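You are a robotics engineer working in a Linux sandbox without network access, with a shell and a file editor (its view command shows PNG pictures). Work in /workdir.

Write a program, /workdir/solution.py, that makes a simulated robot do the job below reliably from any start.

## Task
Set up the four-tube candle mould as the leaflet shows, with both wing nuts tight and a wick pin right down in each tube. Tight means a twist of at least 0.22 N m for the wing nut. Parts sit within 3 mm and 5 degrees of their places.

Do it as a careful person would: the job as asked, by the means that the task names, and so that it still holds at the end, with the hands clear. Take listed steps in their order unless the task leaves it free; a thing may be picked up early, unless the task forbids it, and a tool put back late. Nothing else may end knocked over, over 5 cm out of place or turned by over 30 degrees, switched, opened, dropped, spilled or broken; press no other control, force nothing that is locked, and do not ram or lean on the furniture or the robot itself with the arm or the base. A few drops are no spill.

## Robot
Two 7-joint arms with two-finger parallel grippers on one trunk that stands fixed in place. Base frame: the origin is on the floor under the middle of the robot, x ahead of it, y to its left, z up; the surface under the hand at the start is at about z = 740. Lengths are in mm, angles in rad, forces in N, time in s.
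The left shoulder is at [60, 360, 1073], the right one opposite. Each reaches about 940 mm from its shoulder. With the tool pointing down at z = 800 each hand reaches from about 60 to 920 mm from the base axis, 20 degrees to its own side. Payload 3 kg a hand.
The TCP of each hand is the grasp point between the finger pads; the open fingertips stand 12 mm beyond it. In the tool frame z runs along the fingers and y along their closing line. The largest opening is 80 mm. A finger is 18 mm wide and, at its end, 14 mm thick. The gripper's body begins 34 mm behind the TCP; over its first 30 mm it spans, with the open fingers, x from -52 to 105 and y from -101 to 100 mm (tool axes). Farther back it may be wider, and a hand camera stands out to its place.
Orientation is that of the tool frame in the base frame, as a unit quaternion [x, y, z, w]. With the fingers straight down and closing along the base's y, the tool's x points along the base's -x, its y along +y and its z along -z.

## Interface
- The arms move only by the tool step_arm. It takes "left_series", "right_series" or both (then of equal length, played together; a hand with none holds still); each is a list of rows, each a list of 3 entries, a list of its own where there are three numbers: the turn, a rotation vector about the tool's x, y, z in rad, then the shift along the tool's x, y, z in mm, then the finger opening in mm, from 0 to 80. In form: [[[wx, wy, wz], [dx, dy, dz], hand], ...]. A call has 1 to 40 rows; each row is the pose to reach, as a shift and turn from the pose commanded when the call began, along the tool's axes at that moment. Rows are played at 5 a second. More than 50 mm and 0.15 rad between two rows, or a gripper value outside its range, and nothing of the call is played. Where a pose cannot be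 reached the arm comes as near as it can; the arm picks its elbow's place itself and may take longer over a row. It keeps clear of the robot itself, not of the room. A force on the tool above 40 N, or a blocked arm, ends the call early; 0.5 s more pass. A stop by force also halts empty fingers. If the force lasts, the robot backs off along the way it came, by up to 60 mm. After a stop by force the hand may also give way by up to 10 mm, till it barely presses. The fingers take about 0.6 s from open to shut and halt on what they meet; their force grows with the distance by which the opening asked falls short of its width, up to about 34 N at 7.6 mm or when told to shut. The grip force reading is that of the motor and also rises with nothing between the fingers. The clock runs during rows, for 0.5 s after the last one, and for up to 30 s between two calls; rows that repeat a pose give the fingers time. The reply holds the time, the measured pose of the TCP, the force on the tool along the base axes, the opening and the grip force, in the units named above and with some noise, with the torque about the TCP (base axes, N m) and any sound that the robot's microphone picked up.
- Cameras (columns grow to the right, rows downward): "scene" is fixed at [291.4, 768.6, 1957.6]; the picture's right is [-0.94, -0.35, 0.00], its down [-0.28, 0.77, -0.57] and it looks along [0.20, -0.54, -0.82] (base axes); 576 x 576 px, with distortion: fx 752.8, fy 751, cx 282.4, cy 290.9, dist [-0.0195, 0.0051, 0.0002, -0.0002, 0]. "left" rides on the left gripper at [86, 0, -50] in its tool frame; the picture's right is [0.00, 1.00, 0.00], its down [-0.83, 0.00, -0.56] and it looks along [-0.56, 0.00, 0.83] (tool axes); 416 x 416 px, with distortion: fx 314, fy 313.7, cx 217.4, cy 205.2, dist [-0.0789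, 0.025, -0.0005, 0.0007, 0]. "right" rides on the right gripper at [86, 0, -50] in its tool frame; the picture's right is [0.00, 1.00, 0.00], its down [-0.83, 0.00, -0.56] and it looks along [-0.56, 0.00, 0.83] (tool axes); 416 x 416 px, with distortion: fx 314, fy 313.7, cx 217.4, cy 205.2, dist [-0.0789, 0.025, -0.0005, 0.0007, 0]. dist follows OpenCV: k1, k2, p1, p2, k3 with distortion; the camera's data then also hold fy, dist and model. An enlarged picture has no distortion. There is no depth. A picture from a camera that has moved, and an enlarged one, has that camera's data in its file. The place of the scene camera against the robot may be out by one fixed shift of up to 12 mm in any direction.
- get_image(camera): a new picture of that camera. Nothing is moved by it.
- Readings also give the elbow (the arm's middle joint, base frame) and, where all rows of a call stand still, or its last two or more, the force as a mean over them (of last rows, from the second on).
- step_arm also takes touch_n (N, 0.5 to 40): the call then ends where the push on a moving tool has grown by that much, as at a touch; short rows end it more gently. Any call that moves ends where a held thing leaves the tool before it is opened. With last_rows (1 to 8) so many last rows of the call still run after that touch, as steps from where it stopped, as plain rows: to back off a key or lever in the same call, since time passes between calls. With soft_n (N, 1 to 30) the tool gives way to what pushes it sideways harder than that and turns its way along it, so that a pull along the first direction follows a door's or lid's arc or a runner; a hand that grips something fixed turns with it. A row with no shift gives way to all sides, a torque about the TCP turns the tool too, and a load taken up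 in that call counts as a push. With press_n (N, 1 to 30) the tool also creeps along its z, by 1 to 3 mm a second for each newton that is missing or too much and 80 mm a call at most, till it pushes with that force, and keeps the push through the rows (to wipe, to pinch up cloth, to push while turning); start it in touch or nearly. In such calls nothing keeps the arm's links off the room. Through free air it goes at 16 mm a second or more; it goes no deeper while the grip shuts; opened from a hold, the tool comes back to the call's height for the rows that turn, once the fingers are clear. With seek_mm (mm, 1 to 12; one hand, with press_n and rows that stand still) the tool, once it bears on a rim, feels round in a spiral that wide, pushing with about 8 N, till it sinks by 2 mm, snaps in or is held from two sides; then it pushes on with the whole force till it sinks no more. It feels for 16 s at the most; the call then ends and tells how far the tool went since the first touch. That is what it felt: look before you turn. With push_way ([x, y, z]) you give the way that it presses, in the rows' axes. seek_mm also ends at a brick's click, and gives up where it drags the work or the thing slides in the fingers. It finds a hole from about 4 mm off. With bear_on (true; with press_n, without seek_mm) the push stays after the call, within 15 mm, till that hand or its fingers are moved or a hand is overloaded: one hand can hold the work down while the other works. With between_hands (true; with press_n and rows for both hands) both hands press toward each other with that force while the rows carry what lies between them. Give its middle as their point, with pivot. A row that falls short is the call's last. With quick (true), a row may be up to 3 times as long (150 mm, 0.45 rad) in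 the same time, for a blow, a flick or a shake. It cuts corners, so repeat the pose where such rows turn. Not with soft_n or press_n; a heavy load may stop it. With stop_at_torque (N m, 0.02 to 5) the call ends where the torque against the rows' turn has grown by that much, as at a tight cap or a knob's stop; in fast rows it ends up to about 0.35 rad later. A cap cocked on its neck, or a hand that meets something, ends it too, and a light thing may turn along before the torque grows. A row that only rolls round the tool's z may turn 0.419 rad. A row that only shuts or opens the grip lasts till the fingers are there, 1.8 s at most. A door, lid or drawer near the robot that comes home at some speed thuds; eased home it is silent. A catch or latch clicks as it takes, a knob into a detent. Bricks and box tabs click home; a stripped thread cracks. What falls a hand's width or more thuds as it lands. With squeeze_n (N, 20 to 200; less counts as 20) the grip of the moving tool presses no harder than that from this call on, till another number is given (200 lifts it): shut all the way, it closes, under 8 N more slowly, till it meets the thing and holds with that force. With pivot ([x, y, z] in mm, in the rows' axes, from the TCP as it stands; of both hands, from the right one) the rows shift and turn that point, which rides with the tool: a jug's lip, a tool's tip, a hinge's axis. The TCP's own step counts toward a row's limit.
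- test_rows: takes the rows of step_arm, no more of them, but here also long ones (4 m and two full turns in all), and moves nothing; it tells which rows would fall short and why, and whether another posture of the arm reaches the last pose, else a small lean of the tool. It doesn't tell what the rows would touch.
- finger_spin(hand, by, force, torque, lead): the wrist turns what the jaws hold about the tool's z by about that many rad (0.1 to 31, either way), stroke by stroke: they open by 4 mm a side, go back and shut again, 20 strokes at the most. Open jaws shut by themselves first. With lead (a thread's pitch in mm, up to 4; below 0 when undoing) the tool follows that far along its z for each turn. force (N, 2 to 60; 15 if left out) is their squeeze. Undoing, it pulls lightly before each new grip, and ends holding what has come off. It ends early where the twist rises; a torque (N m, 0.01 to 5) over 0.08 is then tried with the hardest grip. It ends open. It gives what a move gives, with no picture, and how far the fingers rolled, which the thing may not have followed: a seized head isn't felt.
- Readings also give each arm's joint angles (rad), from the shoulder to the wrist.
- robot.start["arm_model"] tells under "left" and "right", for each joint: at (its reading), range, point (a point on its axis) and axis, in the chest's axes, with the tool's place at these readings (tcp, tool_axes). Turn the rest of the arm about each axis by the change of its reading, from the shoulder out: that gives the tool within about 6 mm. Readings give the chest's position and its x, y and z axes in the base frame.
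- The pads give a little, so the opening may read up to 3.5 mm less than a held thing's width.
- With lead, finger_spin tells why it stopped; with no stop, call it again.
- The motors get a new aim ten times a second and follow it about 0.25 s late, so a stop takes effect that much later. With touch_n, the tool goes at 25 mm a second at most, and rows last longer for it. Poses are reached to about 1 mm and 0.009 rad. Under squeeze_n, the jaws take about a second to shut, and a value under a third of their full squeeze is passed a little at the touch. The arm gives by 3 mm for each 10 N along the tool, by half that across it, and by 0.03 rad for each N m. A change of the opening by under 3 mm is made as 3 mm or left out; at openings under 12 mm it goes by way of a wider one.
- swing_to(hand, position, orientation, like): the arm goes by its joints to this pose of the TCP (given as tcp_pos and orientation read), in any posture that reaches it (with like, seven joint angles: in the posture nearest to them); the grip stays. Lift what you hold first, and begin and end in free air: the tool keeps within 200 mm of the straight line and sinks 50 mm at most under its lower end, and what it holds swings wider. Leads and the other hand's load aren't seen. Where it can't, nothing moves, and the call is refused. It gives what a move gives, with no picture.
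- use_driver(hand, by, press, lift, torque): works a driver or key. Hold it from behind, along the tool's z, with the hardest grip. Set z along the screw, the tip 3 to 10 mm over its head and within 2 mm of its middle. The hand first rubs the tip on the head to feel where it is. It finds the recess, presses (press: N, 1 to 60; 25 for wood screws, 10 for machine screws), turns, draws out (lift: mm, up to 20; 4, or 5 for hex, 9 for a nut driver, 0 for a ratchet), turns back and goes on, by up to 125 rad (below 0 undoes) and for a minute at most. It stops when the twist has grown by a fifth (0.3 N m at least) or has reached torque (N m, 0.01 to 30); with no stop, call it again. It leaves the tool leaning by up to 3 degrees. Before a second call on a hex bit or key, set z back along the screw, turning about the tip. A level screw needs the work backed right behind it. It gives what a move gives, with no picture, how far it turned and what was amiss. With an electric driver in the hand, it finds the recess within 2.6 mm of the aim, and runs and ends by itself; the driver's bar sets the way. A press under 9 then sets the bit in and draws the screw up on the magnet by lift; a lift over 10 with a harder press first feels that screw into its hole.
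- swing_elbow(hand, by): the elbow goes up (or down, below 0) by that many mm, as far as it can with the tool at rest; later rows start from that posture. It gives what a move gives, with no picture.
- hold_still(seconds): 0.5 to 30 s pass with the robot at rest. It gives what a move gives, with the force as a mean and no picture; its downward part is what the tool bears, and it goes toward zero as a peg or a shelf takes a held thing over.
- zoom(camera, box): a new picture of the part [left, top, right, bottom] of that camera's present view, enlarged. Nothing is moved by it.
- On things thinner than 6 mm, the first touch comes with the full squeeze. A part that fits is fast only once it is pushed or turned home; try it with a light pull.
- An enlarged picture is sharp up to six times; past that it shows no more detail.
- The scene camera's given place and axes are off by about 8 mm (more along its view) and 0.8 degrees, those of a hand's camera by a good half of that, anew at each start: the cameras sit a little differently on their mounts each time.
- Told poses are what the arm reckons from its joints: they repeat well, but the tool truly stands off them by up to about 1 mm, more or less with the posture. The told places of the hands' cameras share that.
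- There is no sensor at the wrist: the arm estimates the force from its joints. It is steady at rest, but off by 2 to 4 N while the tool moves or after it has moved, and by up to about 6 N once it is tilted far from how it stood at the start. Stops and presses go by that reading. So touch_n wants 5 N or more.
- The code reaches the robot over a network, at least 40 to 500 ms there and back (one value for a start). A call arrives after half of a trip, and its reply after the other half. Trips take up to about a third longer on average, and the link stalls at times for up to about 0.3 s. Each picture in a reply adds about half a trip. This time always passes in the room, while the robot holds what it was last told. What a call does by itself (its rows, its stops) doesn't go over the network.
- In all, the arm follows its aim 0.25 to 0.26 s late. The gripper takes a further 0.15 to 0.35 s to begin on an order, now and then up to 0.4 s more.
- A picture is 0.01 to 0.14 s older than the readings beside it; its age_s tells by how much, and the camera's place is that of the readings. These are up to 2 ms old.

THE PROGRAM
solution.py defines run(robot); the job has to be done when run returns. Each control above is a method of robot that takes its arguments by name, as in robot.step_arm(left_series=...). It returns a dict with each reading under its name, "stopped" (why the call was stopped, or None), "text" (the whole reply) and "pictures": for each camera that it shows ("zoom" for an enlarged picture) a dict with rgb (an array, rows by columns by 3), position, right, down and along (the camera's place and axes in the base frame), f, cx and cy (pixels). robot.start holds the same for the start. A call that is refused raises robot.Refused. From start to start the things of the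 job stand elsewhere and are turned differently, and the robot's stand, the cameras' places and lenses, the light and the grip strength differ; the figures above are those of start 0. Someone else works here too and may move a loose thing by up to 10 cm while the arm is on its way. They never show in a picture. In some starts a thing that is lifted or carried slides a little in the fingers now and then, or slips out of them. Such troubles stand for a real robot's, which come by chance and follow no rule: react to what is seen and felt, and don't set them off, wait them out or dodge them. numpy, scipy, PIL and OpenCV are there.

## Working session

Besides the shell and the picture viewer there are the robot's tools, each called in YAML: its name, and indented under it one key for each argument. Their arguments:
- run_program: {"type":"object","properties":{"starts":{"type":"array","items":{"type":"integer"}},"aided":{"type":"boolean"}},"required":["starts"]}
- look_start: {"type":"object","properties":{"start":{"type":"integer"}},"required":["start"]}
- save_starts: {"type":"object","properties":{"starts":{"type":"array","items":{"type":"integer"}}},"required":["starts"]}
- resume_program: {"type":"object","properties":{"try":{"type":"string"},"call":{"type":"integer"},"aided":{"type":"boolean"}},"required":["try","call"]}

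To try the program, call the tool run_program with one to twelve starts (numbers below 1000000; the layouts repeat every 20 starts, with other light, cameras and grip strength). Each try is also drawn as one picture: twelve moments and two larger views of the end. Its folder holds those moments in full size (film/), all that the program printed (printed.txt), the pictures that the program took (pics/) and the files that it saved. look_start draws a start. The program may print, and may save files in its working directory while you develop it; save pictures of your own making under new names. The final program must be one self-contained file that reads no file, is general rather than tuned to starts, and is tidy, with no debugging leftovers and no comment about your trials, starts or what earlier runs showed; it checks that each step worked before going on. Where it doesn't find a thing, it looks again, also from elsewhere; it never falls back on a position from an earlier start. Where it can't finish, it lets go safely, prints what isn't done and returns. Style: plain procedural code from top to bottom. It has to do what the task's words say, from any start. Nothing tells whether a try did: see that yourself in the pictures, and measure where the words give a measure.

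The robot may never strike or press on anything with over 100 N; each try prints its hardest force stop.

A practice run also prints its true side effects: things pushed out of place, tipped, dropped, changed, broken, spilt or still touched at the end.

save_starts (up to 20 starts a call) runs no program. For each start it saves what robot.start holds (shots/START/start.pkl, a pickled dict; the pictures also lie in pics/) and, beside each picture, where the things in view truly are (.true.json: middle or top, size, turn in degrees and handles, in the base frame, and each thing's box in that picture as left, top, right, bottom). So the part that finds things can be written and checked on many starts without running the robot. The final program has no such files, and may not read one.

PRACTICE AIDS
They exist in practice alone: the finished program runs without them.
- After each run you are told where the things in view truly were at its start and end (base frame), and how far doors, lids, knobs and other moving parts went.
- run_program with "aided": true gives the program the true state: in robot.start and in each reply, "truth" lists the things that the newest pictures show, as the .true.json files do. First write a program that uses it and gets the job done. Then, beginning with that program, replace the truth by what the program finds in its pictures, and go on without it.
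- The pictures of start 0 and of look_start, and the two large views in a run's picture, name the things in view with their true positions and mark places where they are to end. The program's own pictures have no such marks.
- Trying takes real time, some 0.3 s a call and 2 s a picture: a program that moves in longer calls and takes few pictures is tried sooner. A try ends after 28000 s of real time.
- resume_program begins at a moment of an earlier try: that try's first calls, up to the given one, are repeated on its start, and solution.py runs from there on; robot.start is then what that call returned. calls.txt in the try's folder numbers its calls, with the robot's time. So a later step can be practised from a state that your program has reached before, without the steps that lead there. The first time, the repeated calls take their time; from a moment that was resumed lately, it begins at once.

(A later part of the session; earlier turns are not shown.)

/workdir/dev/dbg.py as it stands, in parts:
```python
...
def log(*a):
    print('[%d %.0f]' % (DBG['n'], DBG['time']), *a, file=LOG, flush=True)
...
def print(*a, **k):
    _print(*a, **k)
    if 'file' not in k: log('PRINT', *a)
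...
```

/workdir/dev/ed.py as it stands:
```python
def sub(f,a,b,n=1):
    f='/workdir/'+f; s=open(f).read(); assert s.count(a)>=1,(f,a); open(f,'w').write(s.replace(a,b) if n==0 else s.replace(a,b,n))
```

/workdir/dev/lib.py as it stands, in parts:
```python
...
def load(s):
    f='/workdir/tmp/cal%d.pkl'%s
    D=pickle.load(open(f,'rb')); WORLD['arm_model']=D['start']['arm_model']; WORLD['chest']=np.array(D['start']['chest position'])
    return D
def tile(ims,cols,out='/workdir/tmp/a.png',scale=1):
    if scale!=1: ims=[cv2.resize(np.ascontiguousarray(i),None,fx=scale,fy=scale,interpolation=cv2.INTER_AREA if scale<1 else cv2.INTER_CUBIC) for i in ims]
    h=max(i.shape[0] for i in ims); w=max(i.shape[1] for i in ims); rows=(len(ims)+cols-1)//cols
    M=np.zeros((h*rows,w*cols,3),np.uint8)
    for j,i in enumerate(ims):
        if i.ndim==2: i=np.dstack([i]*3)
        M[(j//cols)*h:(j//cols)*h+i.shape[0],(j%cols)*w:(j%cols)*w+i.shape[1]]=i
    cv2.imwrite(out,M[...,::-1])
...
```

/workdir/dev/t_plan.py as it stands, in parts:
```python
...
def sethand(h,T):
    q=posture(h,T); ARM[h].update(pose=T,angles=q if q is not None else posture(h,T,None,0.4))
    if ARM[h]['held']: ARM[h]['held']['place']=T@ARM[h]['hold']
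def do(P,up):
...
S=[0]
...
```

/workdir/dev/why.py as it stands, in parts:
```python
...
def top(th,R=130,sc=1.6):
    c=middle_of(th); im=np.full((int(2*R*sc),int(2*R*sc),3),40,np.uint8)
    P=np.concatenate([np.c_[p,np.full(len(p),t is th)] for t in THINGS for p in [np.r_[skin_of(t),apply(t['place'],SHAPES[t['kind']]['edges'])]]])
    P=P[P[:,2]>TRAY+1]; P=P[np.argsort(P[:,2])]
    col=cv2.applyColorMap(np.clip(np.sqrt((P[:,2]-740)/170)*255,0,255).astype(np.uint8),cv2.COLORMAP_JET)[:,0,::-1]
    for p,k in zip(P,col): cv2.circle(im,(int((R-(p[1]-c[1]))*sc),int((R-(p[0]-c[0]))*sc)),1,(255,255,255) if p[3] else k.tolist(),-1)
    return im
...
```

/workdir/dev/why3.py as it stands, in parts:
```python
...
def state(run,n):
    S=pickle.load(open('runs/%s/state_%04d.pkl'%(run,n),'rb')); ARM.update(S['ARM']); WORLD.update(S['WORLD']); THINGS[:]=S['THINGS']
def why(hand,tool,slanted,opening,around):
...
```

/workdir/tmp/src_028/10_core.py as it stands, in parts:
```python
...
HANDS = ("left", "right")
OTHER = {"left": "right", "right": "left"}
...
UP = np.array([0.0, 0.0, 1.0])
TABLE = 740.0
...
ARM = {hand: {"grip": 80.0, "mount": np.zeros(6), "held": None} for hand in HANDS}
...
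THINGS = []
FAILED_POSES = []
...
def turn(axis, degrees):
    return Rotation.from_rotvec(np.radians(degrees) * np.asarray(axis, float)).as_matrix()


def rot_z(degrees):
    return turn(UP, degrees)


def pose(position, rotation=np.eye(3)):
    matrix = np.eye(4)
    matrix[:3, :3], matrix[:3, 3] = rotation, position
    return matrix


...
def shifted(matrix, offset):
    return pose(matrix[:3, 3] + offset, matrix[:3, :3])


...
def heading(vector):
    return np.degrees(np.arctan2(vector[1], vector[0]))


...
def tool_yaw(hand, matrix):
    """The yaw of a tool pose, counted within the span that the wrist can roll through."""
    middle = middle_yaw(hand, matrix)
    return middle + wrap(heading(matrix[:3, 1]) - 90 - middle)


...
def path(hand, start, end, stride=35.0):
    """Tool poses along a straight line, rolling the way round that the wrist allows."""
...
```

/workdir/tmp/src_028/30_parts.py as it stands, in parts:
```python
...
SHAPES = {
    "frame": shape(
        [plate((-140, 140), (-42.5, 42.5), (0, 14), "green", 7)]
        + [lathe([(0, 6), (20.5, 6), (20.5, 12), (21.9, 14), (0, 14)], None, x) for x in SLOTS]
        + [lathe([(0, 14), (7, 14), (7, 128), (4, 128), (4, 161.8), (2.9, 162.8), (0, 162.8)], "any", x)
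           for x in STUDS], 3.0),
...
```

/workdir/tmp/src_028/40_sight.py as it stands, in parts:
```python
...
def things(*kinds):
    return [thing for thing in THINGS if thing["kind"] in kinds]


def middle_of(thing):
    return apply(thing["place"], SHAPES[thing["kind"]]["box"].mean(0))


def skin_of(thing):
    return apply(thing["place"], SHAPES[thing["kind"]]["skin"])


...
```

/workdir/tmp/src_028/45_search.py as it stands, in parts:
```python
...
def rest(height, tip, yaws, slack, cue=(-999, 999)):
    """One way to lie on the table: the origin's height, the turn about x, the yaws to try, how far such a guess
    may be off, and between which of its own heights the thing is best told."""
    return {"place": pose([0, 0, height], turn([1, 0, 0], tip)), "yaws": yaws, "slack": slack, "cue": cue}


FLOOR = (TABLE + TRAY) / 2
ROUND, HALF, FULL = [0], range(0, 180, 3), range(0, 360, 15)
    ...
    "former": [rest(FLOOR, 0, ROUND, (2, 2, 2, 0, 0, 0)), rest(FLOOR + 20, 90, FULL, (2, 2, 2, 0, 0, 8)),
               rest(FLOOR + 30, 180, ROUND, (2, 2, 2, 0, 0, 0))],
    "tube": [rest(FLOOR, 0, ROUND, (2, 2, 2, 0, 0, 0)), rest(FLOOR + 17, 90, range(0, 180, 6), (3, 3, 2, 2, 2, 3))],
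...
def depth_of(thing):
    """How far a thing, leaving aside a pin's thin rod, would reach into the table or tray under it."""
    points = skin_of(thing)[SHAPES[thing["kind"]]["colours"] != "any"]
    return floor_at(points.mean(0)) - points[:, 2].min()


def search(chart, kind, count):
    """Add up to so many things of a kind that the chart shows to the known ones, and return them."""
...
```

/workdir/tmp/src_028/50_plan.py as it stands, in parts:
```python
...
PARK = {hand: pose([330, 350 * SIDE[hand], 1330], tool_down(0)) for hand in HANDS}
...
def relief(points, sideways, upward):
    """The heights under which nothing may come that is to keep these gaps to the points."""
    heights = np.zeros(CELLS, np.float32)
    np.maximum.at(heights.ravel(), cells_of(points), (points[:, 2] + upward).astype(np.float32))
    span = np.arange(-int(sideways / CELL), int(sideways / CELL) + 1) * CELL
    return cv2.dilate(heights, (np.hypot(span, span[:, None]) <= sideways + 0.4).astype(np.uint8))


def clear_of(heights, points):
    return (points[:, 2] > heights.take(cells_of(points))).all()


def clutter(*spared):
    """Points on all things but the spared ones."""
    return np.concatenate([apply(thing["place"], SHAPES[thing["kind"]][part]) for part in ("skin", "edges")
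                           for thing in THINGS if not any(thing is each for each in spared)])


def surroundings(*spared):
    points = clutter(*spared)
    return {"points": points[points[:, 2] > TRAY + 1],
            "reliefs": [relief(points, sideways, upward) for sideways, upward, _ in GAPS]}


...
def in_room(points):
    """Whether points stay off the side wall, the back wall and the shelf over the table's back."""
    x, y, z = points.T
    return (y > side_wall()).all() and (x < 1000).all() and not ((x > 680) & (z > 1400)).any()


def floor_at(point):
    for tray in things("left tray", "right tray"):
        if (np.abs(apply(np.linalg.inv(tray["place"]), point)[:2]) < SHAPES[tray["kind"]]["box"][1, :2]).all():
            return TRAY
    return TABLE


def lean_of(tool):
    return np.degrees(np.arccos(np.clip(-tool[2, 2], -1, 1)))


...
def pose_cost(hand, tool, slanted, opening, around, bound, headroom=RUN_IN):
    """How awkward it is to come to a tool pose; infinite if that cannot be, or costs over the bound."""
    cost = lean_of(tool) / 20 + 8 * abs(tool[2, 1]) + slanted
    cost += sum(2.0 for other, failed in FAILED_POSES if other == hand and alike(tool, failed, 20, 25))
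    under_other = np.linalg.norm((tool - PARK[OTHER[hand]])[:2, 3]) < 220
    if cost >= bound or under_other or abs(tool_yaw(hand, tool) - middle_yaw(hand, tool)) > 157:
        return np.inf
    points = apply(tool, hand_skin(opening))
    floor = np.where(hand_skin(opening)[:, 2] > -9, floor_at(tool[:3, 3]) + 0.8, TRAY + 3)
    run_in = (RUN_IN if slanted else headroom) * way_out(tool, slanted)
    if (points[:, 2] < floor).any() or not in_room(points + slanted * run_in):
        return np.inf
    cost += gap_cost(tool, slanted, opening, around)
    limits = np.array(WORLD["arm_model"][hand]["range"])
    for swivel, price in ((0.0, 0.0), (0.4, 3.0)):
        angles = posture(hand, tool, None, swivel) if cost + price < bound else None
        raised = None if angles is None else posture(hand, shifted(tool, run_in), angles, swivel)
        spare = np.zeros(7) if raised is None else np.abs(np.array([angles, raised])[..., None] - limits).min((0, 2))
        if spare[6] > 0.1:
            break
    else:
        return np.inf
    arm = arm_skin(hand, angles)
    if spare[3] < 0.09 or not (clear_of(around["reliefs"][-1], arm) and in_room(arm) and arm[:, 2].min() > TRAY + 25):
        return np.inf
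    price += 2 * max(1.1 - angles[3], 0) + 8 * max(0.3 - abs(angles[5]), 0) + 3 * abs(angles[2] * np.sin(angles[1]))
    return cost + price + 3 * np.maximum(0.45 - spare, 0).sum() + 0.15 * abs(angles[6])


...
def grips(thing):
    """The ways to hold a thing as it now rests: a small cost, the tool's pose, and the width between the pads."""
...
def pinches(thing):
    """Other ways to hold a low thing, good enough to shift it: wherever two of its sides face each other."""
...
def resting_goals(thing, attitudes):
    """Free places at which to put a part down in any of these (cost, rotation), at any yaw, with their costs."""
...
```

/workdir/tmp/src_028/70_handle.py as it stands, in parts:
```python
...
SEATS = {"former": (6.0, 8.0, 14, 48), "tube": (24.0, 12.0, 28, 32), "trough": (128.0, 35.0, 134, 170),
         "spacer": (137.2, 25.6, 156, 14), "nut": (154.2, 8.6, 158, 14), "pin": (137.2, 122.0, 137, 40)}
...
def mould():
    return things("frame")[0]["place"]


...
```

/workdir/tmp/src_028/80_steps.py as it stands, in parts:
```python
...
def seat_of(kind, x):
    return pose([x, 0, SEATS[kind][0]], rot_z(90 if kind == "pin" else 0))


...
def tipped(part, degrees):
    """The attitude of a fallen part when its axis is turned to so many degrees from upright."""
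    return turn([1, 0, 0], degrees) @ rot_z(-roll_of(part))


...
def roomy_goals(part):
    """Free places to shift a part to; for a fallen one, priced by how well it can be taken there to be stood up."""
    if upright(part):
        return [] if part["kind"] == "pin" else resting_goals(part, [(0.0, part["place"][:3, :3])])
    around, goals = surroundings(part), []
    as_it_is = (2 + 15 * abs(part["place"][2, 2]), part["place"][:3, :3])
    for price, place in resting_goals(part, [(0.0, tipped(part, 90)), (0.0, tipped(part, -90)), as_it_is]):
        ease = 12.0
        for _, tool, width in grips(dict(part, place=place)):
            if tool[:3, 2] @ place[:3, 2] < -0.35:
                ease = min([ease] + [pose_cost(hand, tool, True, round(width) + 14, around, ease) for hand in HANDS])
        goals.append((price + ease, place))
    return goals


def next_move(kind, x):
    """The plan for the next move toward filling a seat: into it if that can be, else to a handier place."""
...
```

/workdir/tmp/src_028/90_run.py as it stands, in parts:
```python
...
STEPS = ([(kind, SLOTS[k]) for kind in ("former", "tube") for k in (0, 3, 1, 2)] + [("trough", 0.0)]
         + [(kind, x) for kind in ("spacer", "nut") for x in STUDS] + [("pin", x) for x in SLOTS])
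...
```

```bash
cd /workdir && grep -vE "swing_to|hold_still" runs/028_start115/log.txt | grep -B9 -A9 "no free way" | cut -c1-170; cat dev/t_plan.py dev/why_route.py
```

```text
[75 191]   fit#15 frame  [-0.33  0.17 -0.47] [ 0.    0.   -0.07] sup 0.73 at [488.82 -17.25 739.53]
[77 194]   fit#16 former held [-0.19  0.07 -0.03] [-0.13  0.04  0.32] sup 0.79 at [506.99 -36.76 765.75]
[77 194]   fit#17 frame  [-0.08 -0.15 -0.04] [ 0.    0.   -0.01] sup 0.72 at [488.74 -17.4  739.96]
[78 198] step_arm l {'touch_n': 7.0} pos [507.5 -38.2 778.6] F [ 1.5 -0.6  0. ] M [0.13 0.28 0.12] open 27.5 | stopped in row 15 (left hand): touch
[78 198]   let go former [506.39 -37.06 745.15] F [ 1.5 -0.6  0. ]
[81 202]   fit#18 former  [-0.23  0.2  -0.74] [0.17 0.08 0.  ] sup 0.84 at [506.06 -36.34 745.22]
[81 202] CHECKPOINT former 26
[81 202] TAKE former left cost 9.5 lean 12 yaw -165 slanted open 43 [324.12 319.94 776.29] to seat
[81 202] NO ROUTE left [306.04 315.1  864.33]
[81 202] PRINT Setback: no free way for the left hand
[82 217] TAKE former left cost 10.4 lean 12 yaw -30 slanted open 43 [324.32 321.44 776.29] to seat
[82 217] NO ROUTE left [308.11 330.79 864.33]
[82 217] PRINT Setback: no free way for the left hand
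[83 231] TAKE former left cost 11.5 lean 12 yaw -165 slanted open 43 [324.12 319.94 776.29] to seat
[83 231] NO ROUTE left [306.04 315.1  864.33]
[83 231] PRINT Setback: no free way for the left hand
[84 246] TAKE former left cost 3.6 lean 21 yaw 0  open 54 [328.36 320.45 764.07] to rest [359.99 318.   744.  ] tip 0
[90 286]   fit#19 former  [-0.77 -0.27 -0.58] [0. 0. 0.] sup 0.85 at [325.26 320.18 743.42]
[91 290] step_arm l {'touch_n': 8.0} pos [326.6 320.5 764.2] F [1.6 0.8 0.3] M [-0.11  0.3   0.27] open 53.4 | 
[92 292]   shut 38.8
[93 294]   width 38.8
[97 299]   fit#20 former held [-1.14 -0.2  -0.22] [ 0.03 -0.24  0.22] sup 0.83 at [361.35 318.14 778.03]
[98 304] step_arm l {'touch_n': 7.0} pos [361.4 317.7 764.2] F [ 1.7  0.5 -1.2] M [0.02 0.4  0.19] open 38.8 | stopped in row 20 (left hand): touch
[98 304]   let go former [360.14 317.46 743.34] F [ 1.7  0.5 -1.2]
[100 308] TAKE former left cost 4.1 lean 12 yaw -0  open 43 [361.97 317.98 776.29] to seat
import sys; sys.path.insert(0,'dev')
from lib import *
from multiprocessing import Pool
cv2.setNumThreads(1)
def sethand(h,T):
    q=posture(h,T); ARM[h].update(pose=T,angles=q if q is not None else posture(h,T,None,0.4))
    if ARM[h]['held']: ARM[h]['held']['place']=T@ARM[h]['hold']
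def do(P,up):
    th=P['thing']; h=P['hand']; T0=P['tool']; hold=np.linalg.inv(T0)@th['place']; T1=P['goal']@np.linalg.inv(hold); sethand(OTHER[h],PARK[OTHER[h]])
    txt='%s%s%.1f/%d%s'%(th['kind'][:2],h[0].upper(),P['cost'],lean_of(T0),'s'*P['slanted'])
    if isinstance(P['width'],int): txt+='P%d'%P['width']
    if not upright(th): txt+='>%d^%d'%(lean_of(T1),np.degrees(np.arccos(P['goal'][2,2]*.99999)))
    way=way_out(T0,P['slanted']); rise=rise_over(th,T0,way); back=max(RUN_IN*P['slanted'],rise+20)
    if route(h,shifted(T0,back*way)) is None: txt+='(R0)'
    lift=70 if th['kind']=='pin' and upright(th) else back-15
    ARM[h].update(held=th,hold=hold); sethand(h,shifted(T0,4*UP+lift*way))
    if th['kind']=='nut' and P['seat'] is not None:
        _,st=best_sweep([h],th,P["seat"],np.linalg.inv(hold),165)
        if st is None: txt+='(SWEEP)'
        else: T1=mould()@st@np.linalg.inv(hold)
    if route(h,shifted(T1,up*UP)) is None: txt+='(R1)'; pickle.dump(dict(ARM=ARM,WORLD=WORLD,THINGS=THINGS,hand=h,target=shifted(T1,up*UP)),open('tmp/noroute%d.pkl'%S[0],'wb'))
    sethand(h,T1); ARM[h]['held']=None; sethand(h,shifted(T1,50*UP)); th['moves']=th.get('moves',0)+1
    return txt
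S=[0]
def one(s):
    S[0]=s; sign=1 if s<20 else -1; s=s%20
    D=load(s); THINGS[:]=pickle.load(open('tmp/things%d.pkl'%s,'rb')); o=[]; t0=time.time()
    for t in things('pin'):
        if abs(depth_of(t))<4: t['place']=shifted(t['place'],depth_of(t)*UP)
    for t in things('nut'):
        if not upright(t): t['place']=t['place']@pose([0,0,0],rot_z(roll_of(t)+16.5*sign))
    for h in HANDS: ARM[h]['held']=None; sethand(h,PARK[h])
    steps=[('former',x) for x in (-78,78,-26,26)]+[('tube',x) for x in (-78,78,-26,26)]+[('trough',0)]+[(k,x) for k in ('spacer','nut') for x in STUDS]+[('pin',x) for x in SLOTS]
    for kind,x in steps:
        if len(sys.argv)>2 and kind not in sys.argv[2]:
            th=[t for t in things(kind) if 'seat' not in t][0]; th['seat']=seat_of(kind,x); th['place']=mould()@th['seat']; continue
        for k in range(8):
            try: P=next_move(kind,x)
            except Trouble:
                pickle.dump(THINGS,open('tmp/stuck%d%s.pkl'%(s,kind),'wb'))
                o.append(kind+'NONE'); th=[t for t in things(kind) if 'seat' not in t][0]; th['seat']=seat_of(kind,x); th['place']=mould()@th['seat']; break
            th=P['thing']; tube=th['kind']=='pin' and P['goal'][2,2]>.8
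            if P['seat'] is not None:
                tx=do(P,SEATS[kind][1]+32); th['seat']=P['seat']; th['place']=mould()@th['seat']
                if P['cost']>8 or '(' in tx or kind=='nut': o.append(tx)
                if kind=='nut':
                    hh=best_sweep([P['hand'],OTHER[P['hand']]],th,th['seat'],FLAT_GRIP,210)[0]
                    if hh!=P['hand']: o.append('(RATCHET %s)'%hh)
                break
            o.append('~'+do(P,32+122*tube)); g=P['goal']; th['place']=g
            if g[2,2]>0.8: th['place']=pose([*g[:2,3],TABLE+137.2 if tube else floor_at(g[:3,3])],rot_z(heading(g[:3,0])))
        else: o.append(kind+'LOOP')
    print(S[0],'%.0fs'%(time.time()-t0),' '.join(o),flush=True)
if __name__=='__main__':
    with Pool(2) as p: p.map(one,eval(sys.argv[1]),1)
import sys; sys.path.insert(0,'dev')
from lib import *
S=pickle.load(open(sys.argv[1],'rb')); ARM.update(S['ARM']); WORLD.update(S['WORLD']); THINGS[:]=S['THINGS']; hand=S['hand']; target=S['target']
start, held = ARM[hand]["pose"], ARM[hand]["held"]
print(hand,'start',start[:3,3],'lean %.0f yaw %.0f'%(lean_of(start),tool_yaw(hand,start)),start[:3,2],'target',target[:3,3],'lean %.0f yaw %.0f'%(lean_of(target),tool_yaw(hand,target)),target[:3,2], ARM[hand]['angles'],'wall',side_wall())
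skin = np.concatenate([hand_skin(60)] + ([apply(np.linalg.inv(start), skin_of(held))] if held else []))
heights=relief(clutter(held),12,12)
for detour in (False,True):
  ends=[ARM[hand]['angles'],None]
  for level in np.arange(min(start[2, 3], target[2, 3]), 1200, 20):
    tools = [shifted(tool, max(level - tool[2, 3], 0) * UP) for tool in (start, target)]
    ends = [any_posture(hand, tool, near) for tool, near in zip(tools, ends)]
    if ends[0] is None or ends[1] is None: print('no posture',level,[e is None for e in ends]); break
    stops=[ends[0]]+[UPPER_ARM_UPRIGHT]*detour+[ends[1]]; o=''
    for first,last in zip(stops,stops[1:]):
        between = np.linspace(first, last, int(np.abs((last - first) * LEVERS).sum() / 36) + 2)
        T = np.array([forward(hand, angles)[0] for angles in between])
        chord = np.linspace(T[0, :3, 3], T[-1, :3, 3], len(T))
        for tool,a in zip(T,between):
            p=apply(tool,skin); A=arm_skin(hand,a)
            o+='c' if not clear_of(heights,p) else 'r' if not in_room(p) else 'f' if p[:,2].min()<=TRAY+20 else 'a' if not clear_of(heights,A) else 'R' if not in_room(A) else '.'
        o+=' dev %.0f sink %.0f|'%(np.linalg.norm(T[:, :3, 3] - chord, axis=1).max(),chord[:, 2].min()-T[:, 2, 3].min())
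    if int(level)//20%3==0: print(int(detour),'%.0f'%level,o)
print(ends)
```

```bash
cd /workdir && cat > /tmp/an.py <<'EOF'
import re,glob
n=0
for f in sorted(glob.glob('/workdir/runs/0[12][0-9]_start*/log.txt')):
    L=open(f).read().split('\n'); n+=1
    for i,l in enumerate(L):
        if 'Setback' in l and ('left the tool' in l or 'slipped' in l):
            take=[x for x in L[:i] if 'TAKE' in x][-1]; w=[x for x in L[:i] if 'shut' in x or 'touch_n' in x]
            st=[x for x in L[:i] if 'left the tool' in x and ' pos ' in x]
            pos=re.search(r'pos (\[.*?\])',st[-1]).group(1) if st else ''
            t=lambda x:int(x.split(']')[0].split()[1])
            kind=take.split()[3]
            s=[x for x in L[i:i+14] if 'search '+kind in x]
            print(f[14:26],kind,'from',re.search(r'open \d+ (\[.*?\])',take).group(1),'at',pos,'dt',t(l)-t(w[-1]),'->',s[0].split('search')[1][len(kind)+3:] if s else '?')
print(n)
EOF
python3 /tmp/an.py | tr -s ' '
```

```text
019_start12/ pin from [ 848.44 -271.76 753.5 ] at [ 850.6 -271.9 775. ] dt 2 -> [([840, -256, 745], 87)]
019_start12/ pin from [ 846.52 -266.85 753.5 ] at [ 825.8 -258. 834.2] dt 5 -> [([820, -234, 745], 87)]
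019_start18/ former from [378.85 420.6 776.29] at [608.9 1.5 789.6] dt 0 -> ?
019_start18/ tube from [594.26 389.51 842. ] at [594.1 389.2 874.8] dt 4 -> [([595, 389, 799], 0)]
020_start30/ former from [344.66 325.88 776.29] at [344.3 325.4 796.3] dt 1 -> [([340, 328, 759], 0)]
020_start34/ former from [412.07 339.28 776.29] at [412.9 338.7 796.9] dt 1 -> [([411, 340, 759], 0)]
022_start51/ tube from [520.67 415.39 842. ] at [520.1 415.3 875.8] dt 2 -> [([533, 363, 763], 88)]
023_start23/ pin from [ 463.54 -240.23 760.24] at [ 463.4 -241.1 867.1] dt 5 -> [([517, -294, 749], 88), ([496, -401, 827], 1), ([549, -401, 827], 1), ([446, -401, 826], 0)]
023_start55/ nut from [ 397.9 -311.5 759.75] at [ 334.1 -201. 811.8] dt 6 -> [([306, -180, 748], 91)]
023_start55/ nut from [ 306.44 -172.23 755.85] at [ 305.4 -172.2 778.6] dt 1 -> ?
024_start29/ nut from [ 537.68 -283.48 761. ] at [ 543.6 -152.1 926.7] dt 7 -> [([540, -135, 751], 0)]
024_start75/ nut from [ 361.26 -262.06 760.98] at [ 361.3 -261.6 886.5] dt 3 -> [([363, -263, 755], 0)]
024_start75/ pin from [ 612.03 -455.88 761.11] at [ 610.2 -457.6 883.9] dt 3 -> [([606, -409, 754], 92), ([505, -405, 826], 1)]
025_start48/ former from [426.93 319.64 776.29] at [425.9 319.1 884.8] dt 3 -> [([429, 320, 759], 0)]
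025_start48/ former from [379.98 376.02 776.29] at [379.9 376.3 892.2] dt 4 -> [([379, 376, 759], 0)]
025_start52/ pin from [ 866.78 -298.58 756.12] at [688.4 -25.8 850.9] dt 9 -> [([754, -32, 744], 87)]
025_start95/ former from [403.29 244.17 776.29] at [402.8 244.1 796.5] dt 2 -> [([403, 246, 759], 0)]
025_start95/ tube from [543.69 381.39 842. ] at [544.3 381.1 874.8] dt 2 -> [([546, 383, 799], 0)]
028_start43/ former from [686.53 218.54 772.29] at [587.9 -58.1 977.8] dt 8 -> [([710, 73, 755], 180)]
028_start50/ pin from [ 634.35 -456.03 759.5 ] at [ 633. -456.6 881.4] dt 4 -> [([598, -412, 755], 93)]
028_start53/ former from [424.65 444.57 776.29] at [424.4 444.2 797.1] dt 2 -> [([422, 444, 759], 0)]
028_start72/ nut from [ 562.3 -214.49 759.77] at [ 561. -215. 904.6] dt 4 -> [([668, -256, 752], 89)]
028_start72/ nut from [ 675.82 -237.79 761.11] at [ 676.1 -236.8 892.9] dt 4 -> [([648, -268, 755], 0)]
73
```

```bash
cd /workdir && cat dev/why3.py; ls runs/028_start54 | tr '\n' ' '; grep -E "search|TAKE spacer" runs/028_start54/log.txt | head -18 | cut -c1-170;  grep -E "search" runs/020_start34/log.txt | head -12 | cut -c1-170; ls runs/028_start54/pics | tail -5
```

```text
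import sys; sys.path.insert(0,'dev')
from lib import *
from why import top
def state(run,n):
    S=pickle.load(open('runs/%s/state_%04d.pkl'%(run,n),'rb')); ARM.update(S['ARM']); WORLD.update(S['WORLD']); THINGS[:]=S['THINGS']
def why(hand,tool,slanted,opening,around):
    points = apply(tool, hand_skin(opening))
    floor = np.where(hand_skin(opening)[:, 2] > -9, floor_at(tool[:3, 3]) + 0.8, TRAY + 3)
    run_in = RUN_IN * way_out(tool, slanted)
    if (points[:, 2] < floor).any(): return 'floor'
    if not in_room(points + slanted * run_in): return 'room'
    if np.isinf(gap_cost(tool, slanted, opening, around)): return 'gap'
    a=posture(hand,tool,None,0.4)
    if a is None: return 'ik'
    if posture(hand, shifted(tool, run_in), a,0.4) is None: return 'ik2'
    c=pose_cost(hand,tool,slanted,opening,around,99)
    return c if np.isfinite(c) else 'arm'
def show(th,tool,opening,R=70,sc=3.5):
    im=top(th,R,sc); c=middle_of(th); p=apply(tool,hand_skin(opening)[hand_skin(opening)[:,2]>8])
    for q in p: cv2.circle(im,(int((R-(q[1]-c[1]))*sc),int((R-(q[0]-c[0]))*sc)),1,(255,0,255),-1)
    return im
calls.txt film film.png fits log.txt pics printed.txt solution.py state_0022.pkl state_0041.pkl state_0060.pkl state_0080.pkl state_0101.pkl state_0120.pkl state_0137.pkl state_0155.pkl state_0173.pkl state_0195.pkl state_0213.pkl state_0397.pkl [22 41] search leaflet 1 [([751, 33, 876], 0)]
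[22 41] search frame 1 [([484, 98, 822], 0)]
[22 41] search left tray 1 [([448, 387, 746], 0)]
[22 41] search right tray 1 [([456, -223, 746], 0)]
[22 41] search tube 4 [([507, 457, 799], 0), ([625, 369, 795], 0), ([576, 481, 799], 0), ([536, 316, 799], 0)]
[22 41] search former 4 [([412, 341, 759], 0), ([414, 482, 759], 0), ([344, 426, 759], 0), ([324, 293, 759], 0)]
[22 41] search block 1 [([473, -303, 765], 0)]
[22 41] search trough 1 [([453, -156, 756], 0)]
[22 41] search pin 4 [([653, -304, 745], 87), ([499, -301, 827], 0), ([448, -304, 826], 0), ([397, -303, 826], 0)]
[22 41] search spacer 2 [([559, -232, 752], 0), ([483, -248, 752], 0)]
[22 41] search nut 2 [([353, -233, 755], 0), ([428, -233, 755], 0)]
[195 421] TAKE spacer right cost 3.1 lean 6 yaw 75  open 32 [ 558.72 -231.54  760.46] to seat
[245 600] search spacer 1 [([483, -248, 752], 0)]
[259 651] search spacer 1 [([483, -248, 752], 0)]
[273 702] search spacer 1 [([483, -248, 752], 0)]
[286 752] search spacer 1 [([483, -248, 752], 0)]
[299 802] search spacer 1 [([483, -248, 752], 0)]
[312 852] search spacer 1 [([483, -248, 752], 0)]
[22 43] search leaflet 1 [([749, 32, 876], 0)]
[22 43] search frame 1 [([482, 97, 822], 0)]
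[22 43] search left tray 1 [([446, 387, 746], 0)]
[22 43] search right tray 1 [([455, -224, 746], 0)]
[22 43] search tube 4 [([505, 457, 799], 0), ([575, 480, 799], 0), ([623, 368, 795], 0), ([534, 316, 799], 0)]
[22 43] search former 4 [([410, 340, 759], 0), ([342, 425, 759], 0), ([322, 293, 759], 0), ([412, 480, 759], 0)]
[22 43] search block 1 [([472, -304, 765], 0)]
[22 43] search trough 1 [([452, -157, 756], 0)]
[22 43] search pin 4 [([498, -302, 825], 1), ([652, -305, 745], 87), ([396, -303, 826], 1), ([447, -304, 826], 0)]
[22 43] search spacer 2 [([558, -233, 752], 0), ([482, -249, 752], 0)]
[22 43] search nut 2 [([352, -234, 755], 0), ([427, -234, 755], 0)]
[59 156] search former 1 [([411, 340, 759], 0)]
437_right.png
440_right.json
440_right.png
444_right.json
444_right.png
```

```bash
cd /workdir && cat > /tmp/t.py <<'EOF'
import sys; sys.path.insert(0,'dev')
from why3 import *
import lib,collections
state('028_start54',213)
th=[t for t in things('spacer') if 'seat' not in t][0]; around=surroundings(th)
print(th['place'][:3,3],things('block')[0]['place'][:3,3])
H=grips(th); print(len(H),len(pinches(th)))
t0=time.time(); C=collections.Counter(); ok=[]
for e,tool,w in H:
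    for sl in (False,True):
        for h in ('right',):
            r=why(h,tool,sl,23,around); C[r if isinstance(r,str) else 'ok']+=1
            if r not in ('gap','floor','room'): ok.append((r,h,sl,round(lean_of(tool)),round(tool_yaw(h,tool)),round(tool[2,0],2)))
print(C,time.time()-t0); print(collections.Counter(ok))
tile([top(th,140,3)],1)
EOF
export OMP_NUM_THREADS=1 OPENBLAS_NUM_THREADS=1; python3 /tmp/t.py | sed 's/np.float64//g' | cut -c1-2500
```

```text
[ 483.41 -248.45  744.  ] [ 473.27 -302.81  742.92]
1920 4570
Counter({'gap': 2422, 'floor': 1392, 'arm': 26}) 3.9792113304138184
Counter({('arm', 'right', True, 12, -120, (-0.21)): 4, ('arm', 'right', True, 21, -75, (-0.36)): 4, ('arm', 'right', False, 21, -120, (-0.36)): 3, ('arm', 'right', True, 21, -120, (-0.36)): 3, ('arm', 'right', True, 21, -105, (-0.36)): 3, ('arm', 'right', False, 12, 240, (-0.21)): 2, ('arm', 'right', True, 12, 240, (-0.21)): 2, ('arm', 'right', True, 12, -105, (-0.21)): 2, ('arm', 'right', True, 12, -75, (-0.21)): 2, ('arm', 'right', False, 12, -120, (-0.21)): 1})
```

View /workdir/tmp/a.png

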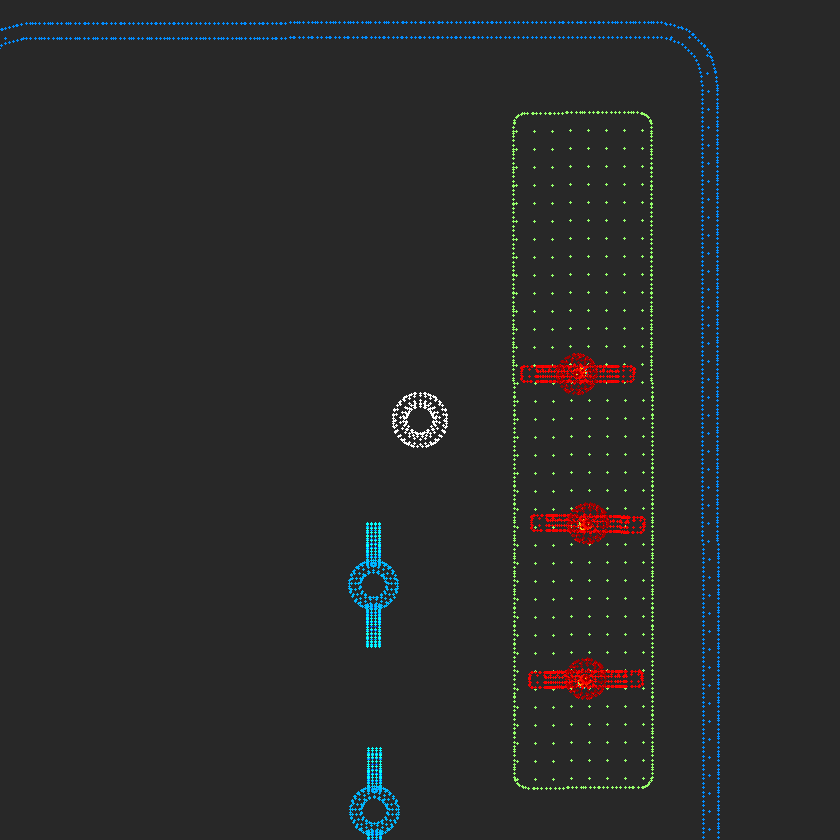

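```bash
cd /workdir && cat > /tmp/e.py <<'EOF'
exec(open('/workdir/dev/ed.py').read())
sub('src/50_plan.py','''    under_other = np.linalg.norm((tool - PARK[OTHER[hand]])[:2, 3]) < 220
    if cost >= bound or under_other or abs''','''    cost += max(200 - np.linalg.norm((tool - PARK[OTHER[hand]])[:2, 3]), 0) / 10
    if cost >= bound or abs''')
sub('src/80_steps.py','''    around, goals = surroundings(part), []
    as_it_is = (2 + 15 * abs(part["place"][2, 2]), part["place"][:3, :3])
    for price, place in resting_goals(part, [(0.0, tipped(part, 90)), (0.0, tipped(part, -90)), as_it_is]):
''','''    around, goals, slope = surroundings(part), [], part["place"][2, 2]
    tips = (118, -118) if part["kind"] == "former" and slope < -0.7 else (90, -90)
    attitudes = [(0.0, tipped(part, tip)) for tip in tips] + [(2 + 15 * abs(slope), part["place"][:3, :3])]
    for price, place in resting_goals(part, attitudes):
''')
sub('src/45_search.py','''               rest(FLOOR + 30, 180, ROUND''','''               rest(FLOOR + 26.4, 121, FULL, (2, 2, 2, 3, 3, 8)), rest(FLOOR + 30, 180, ROUND''')
EOF
python3 /tmp/e.py
cat > dev/t_fall.py <<'EOF'
import sys; sys.path.insert(0,'dev')
from t_plan import *
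TIPS={'former':[0,90,90,121,180],'tube':[90,90,0],'trough':[0],'spacer':[0,90,90],'nut':[0,90,90],'pin':[88]}
def scatter(seed):
    rng=np.random.default_rng(seed); s=seed%20; S[0]=seed
    load(s); THINGS[:]=pickle.load(open('tmp/things%d.pkl'%s,'rb')); FAILED_POSES.clear()
    for t in things('pin'):
        if abs(depth_of(t))<4: t['place']=shifted(t['place'],depth_of(t)*UP)
    for h in HANDS: ARM[h]['held']=None; sethand(h,PARK[h])
    k=rng.choice(17,p=np.array([1]*8+[1]+[2.5]*4+[1.5]*4)/25)
    for kind,x in STEPS[:k]:
        th=[t for t in things(kind) if 'seat' not in t][0]; th['seat']=seat_of(kind,x); th['place']=mould()@th['seat']
    kind,x=STEPS[k]; loose=[t for t in things(kind) if 'seat' not in t]; th=loose[0]
    # the others of its kind go in first
    xs=[xx for kk,xx in STEPS[k:] if kk==kind]
    for t,xx in zip(loose[1:],xs): t['seat']=seat_of(kind,xx); t['place']=mould()@t['seat']
    x=xs[-1]; H=relief(clutter(th),1,0); o=middle_of(th); tip=rng.choice(TIPS[kind])
    while True:
        c=o+(mould()[:3,3]-o)*rng.random()*(rng.random()<0.35)+rng.normal(size=3)*55
        R=rot_z(rng.uniform(0,360))@turn([1,0,0],tip)@rot_z(rng.choice([-16.5,16.5]) if kind=='nut' else 0 if kind in('pin','trough') else 20)
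        p=SHAPES[kind]['edges']@R.T; th['place']=pose([*(c[:2]-p.mean(0)[:2]),floor_at(c)-p[:,2].min()],R)
        q=skin_of(th)
        if clear_of(H,q*[1,1,0]+(floor_at(c)+1)*UP) and in_room(q-[0,15,0]) and q[:,0].min()>270: break
    return th,kind,x,tip
def fall(seed):
    th,kind,x,tip=scatter(seed); o=[]; t0=time.time(); c=middle_of(th)
    for k in range(7):
        try: P=next_move(kind,x)
        except Trouble: o.append('NONE'); break
        t=P['thing']; tube=t['kind']=='pin' and P['goal'][2,2]>.8
        if P['seat'] is not None: o.append(do(P,SEATS[kind][1]+32)); break
        o.append('~'+do(P,32+122*tube)); g=P['goal']; t['place']=g
        if g[2,2]>0.8: t['place']=pose([*g[:2,3],TABLE+137.2 if tube else floor_at(g[:3,3])],rot_z(heading(g[:3,0])))
    else: o.append('LOOP')
    print(seed,kind,tip,c[:2].astype(int),'%.0fs'%(time.time()-t0),' '.join(o),flush=True)
if __name__=='__main__':
    with Pool(2) as p: p.map(fall,eval(sys.argv[1]),1)
EOF
export OMP_NUM_THREADS=1 OPENBLAS_NUM_THREADS=1; nohup python3 dev/t_fall.py "range(100)" > tmp/fall1.txt 2>&1 &
sleep 570; cat tmp/fall1.txt
```

```text
0 nut 90 [ 430 -254] 6s ~nuR12.4/21>44^24 nuR0.8/6
2 tube 90 [506 247] 3s ~tuL5.0/37>52^0 tuL0.2/0
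3 former 0 [712 206] 2s foL0.1/0
1 spacer 90 [ 628 -193] 23s ~spR10.6/41>24^24 spR5.4/20
4 pin 88 [ 476 -429] 15s NONE
5 pin 88 [425  17] 44s NONE
7 nut 90 [ 507 -222] 11s ~nuR9.5/11sP12>12^89 ~nuR11.0/37>27^24 nuR1.2/6
8 trough 0 [ 449 -219] 1s trR1.8/6
6 spacer 90 [ 474 -282] 60s ~spR13.3/12sP18>12^89 ~spR11.4/17>44^29 spR3.2/0
10 pin 88 [ 465 -313] 4s ~piR9.6/42>45^0 piL1.9/0
9 pin 88 [ 917 -292] 26s ~piR22.6/23P35>24^89 ~piR10.9/37>52^0 piL1.6/0
12 tube 0 [773 261] 3s tuL0.2/0
11 former 121 [478 183] 20s ~foL4.5/31>0^89 ~foL9.0/23>48^18 foL0.7/6
13 pin 88 [ 606 -388] 13s ~piR10.6/0P13>2^89 ~piR9.0/44>45^0 piL1.6/0
14 pin 88 [ 666 -286] 15s ~piR5.3/8>10^89 ~piR9.1/41>48^0 piL1.7/0
15 nut 90 [ 407 -258] 6s ~nuR10.8/21>44^24 nuR1.7/12
17 pin 88 [ 455 -492] 21s NONE
18 spacer 0 [493 -51] 18s spR4.5/6s
16 nut 90 [ 508 -285] 47s ~nuR28.1/23sP34>23^89 ~nuR6.4/14>14^89 ~nuR4.8/13>14^89 ~nuR8.8/13>14^89 NONE
20 tube 90 [624 140] 3s ~tuL4.9/16>73^0 tuL0.1/0
19 spacer 90 [ 610 -292] 14s ~spR14.5/10s>51^29 spR2.0/0
21 pin 88 [ 623 -409] 14s ~piR13.3/0P3>2^89 ~piR9.0/45>45^0 piL1.9/0
22 spacer 90 [ 510 -274] 15s ~spR11.6/16>44^29 spR2.6/0
24 trough 0 [ 457 -217] 0s trR1.2/6
25 tube 0 [491 398] 1s tuL0.2/0
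23 nut 90 [ 494 -361] 21s ~nuL40.6/23sP38>23^89 ~nuL20.9/20>44^24 nuR1.4/12
27 nut 0 [ 469 -211] 6s nuR3.7/12
28 pin 88 [ 518 -280] 18s ~piR13.8/0P3>2^89 ~piR9.7/41>48^0 piL1.4/0
29 former 90 [566 171] 4s ~foL8.5/23>48^18 foL0.0/0
30 tube 0 [540 473] 2s tuL0.1/0
26 spacer 90 [522 -48] 44s ~spR7.1/12P18>11^89 ~spR10.5/42>24^24 spR2.4/0
32 tube 0 [595 368] 1s tuL0.0/0
31 pin 88 [ 623 -194] 14s ~piR11.5/0P3>1^89 ~piR9.0/44>45^0 piL1.9/0
34 former 0 [445 329] 2s foL1.3/6
35 trough 0 [ 448 -237] 1s trR3.5/12
36 tube 90 [584 355] 2s ~tuL4.8/0>89^0 tuL0.1/0
33 spacer 90 [ 507 -129] 20s ~spR11.6/41>24^24 spR2.2/0
38 spacer 0 [ 639 -187] 6s spR2.6/0
37 nut 90 [ 455 -305] 12s ~nuR5.1/0>0^89 ~nuR9.8/44>27^18 nuR0.0/0
39 spacer 0 [ 581 -224] 8s spR2.1/0
40 nut 0 [ 541 -278] 8s nuR2.5/12
41 pin 88 [ 850 -256] 5s ~piR13.0/29>58^0 piL1.9/0
43 nut 90 [ 322 -291] 4s ~nuR12.6/20>44^24 nuR1.0/6
42 pin 88 [ 706 -510] 16s ~piR17.6/23sP35>24^89 ~piR10.4/37>51^0 piL1.6/0
45 nut 90 [ 360 -283] 8s ~nuR13.5/37s>27^24 nuR1.8/12
46 pin 88 [ 359 -245] 23s ~piR13.4/1>0^89 ~piR9.1/44>45^0 piL1.6/0
47 nut 90 [ 390 -138] 12s ~nuR7.7/12P12>11^89 ~nuR10.4/37>27^24 nuR0.9/6
48 spacer 90 [ 576 -179] 168s ~spR5.5/0P17>0^89 ~spR2.7/0>0^89 ~spR2.7/0>0^89 ~spR2.7/0>0^89 ~piR9.5/12>12^87 NONE
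44 former 180 [539 431] 227s ~foL17.8/23P40>38^117 ~foL5.7/17>10^89 ~foL10.0/23>47^18 foR0.7/6
50 pin 88 [ 580 -473] 3s ~piR11.5/29>58^0 piL1.9/0
51 pin 88 [673  12] 25s NONE
52 nut 0 [623  18] 4s nuL1.2/6
49 spacer 90 [ 674 -282] 46s ~spR7.3/12P18>11^89 ~spR11.7/16>44^29 spR2.0/0
53 former 121 [439 417] 13s ~foL5.9/21>9^89 ~foL11.2/16>49^24 foL0.1/0
```

```bash
cd /workdir && sleep 420; tail -n +55 tmp/fall1.txt | grep -E "NONE|LOOP|\(|180 "; wc -l tmp/fall1.txt; cat > dev/v_fall.py <<'EOF'
import sys; sys.path.insert(0,'dev')
from t_fall import *
from why import top
ims=[]
for seed in eval(sys.argv[1]):
    th,kind,x,tip=scatter(seed); im=top(th,190,1.3); cv2.putText(im,str(seed),(4,20),0,.7,(255,255,255),2); ims.append(im)
tile(ims,3)
EOF
python3 dev/v_fall.py "[$(grep -E 'NONE|LOOP' tmp/fall1.txt | cut -d' ' -f1 | head -9 | tr '\n' ',')]"
```

```text
55 pin 88 [581  31] 38s NONE
60 trough 0 [ 543 -238] 93s ~nuR8.7/5s ~spR5.8/11s ~nuR4.2/0 NONE
74 pin 88 [ 430 -196] 14s ~piR12.9/12P3>10^89 ~piR9.4/45>45^0(R1) piL1.7/0
87 nut 0 [ 443 -276] 59s NONE
88 tmp/fall1.txt
```

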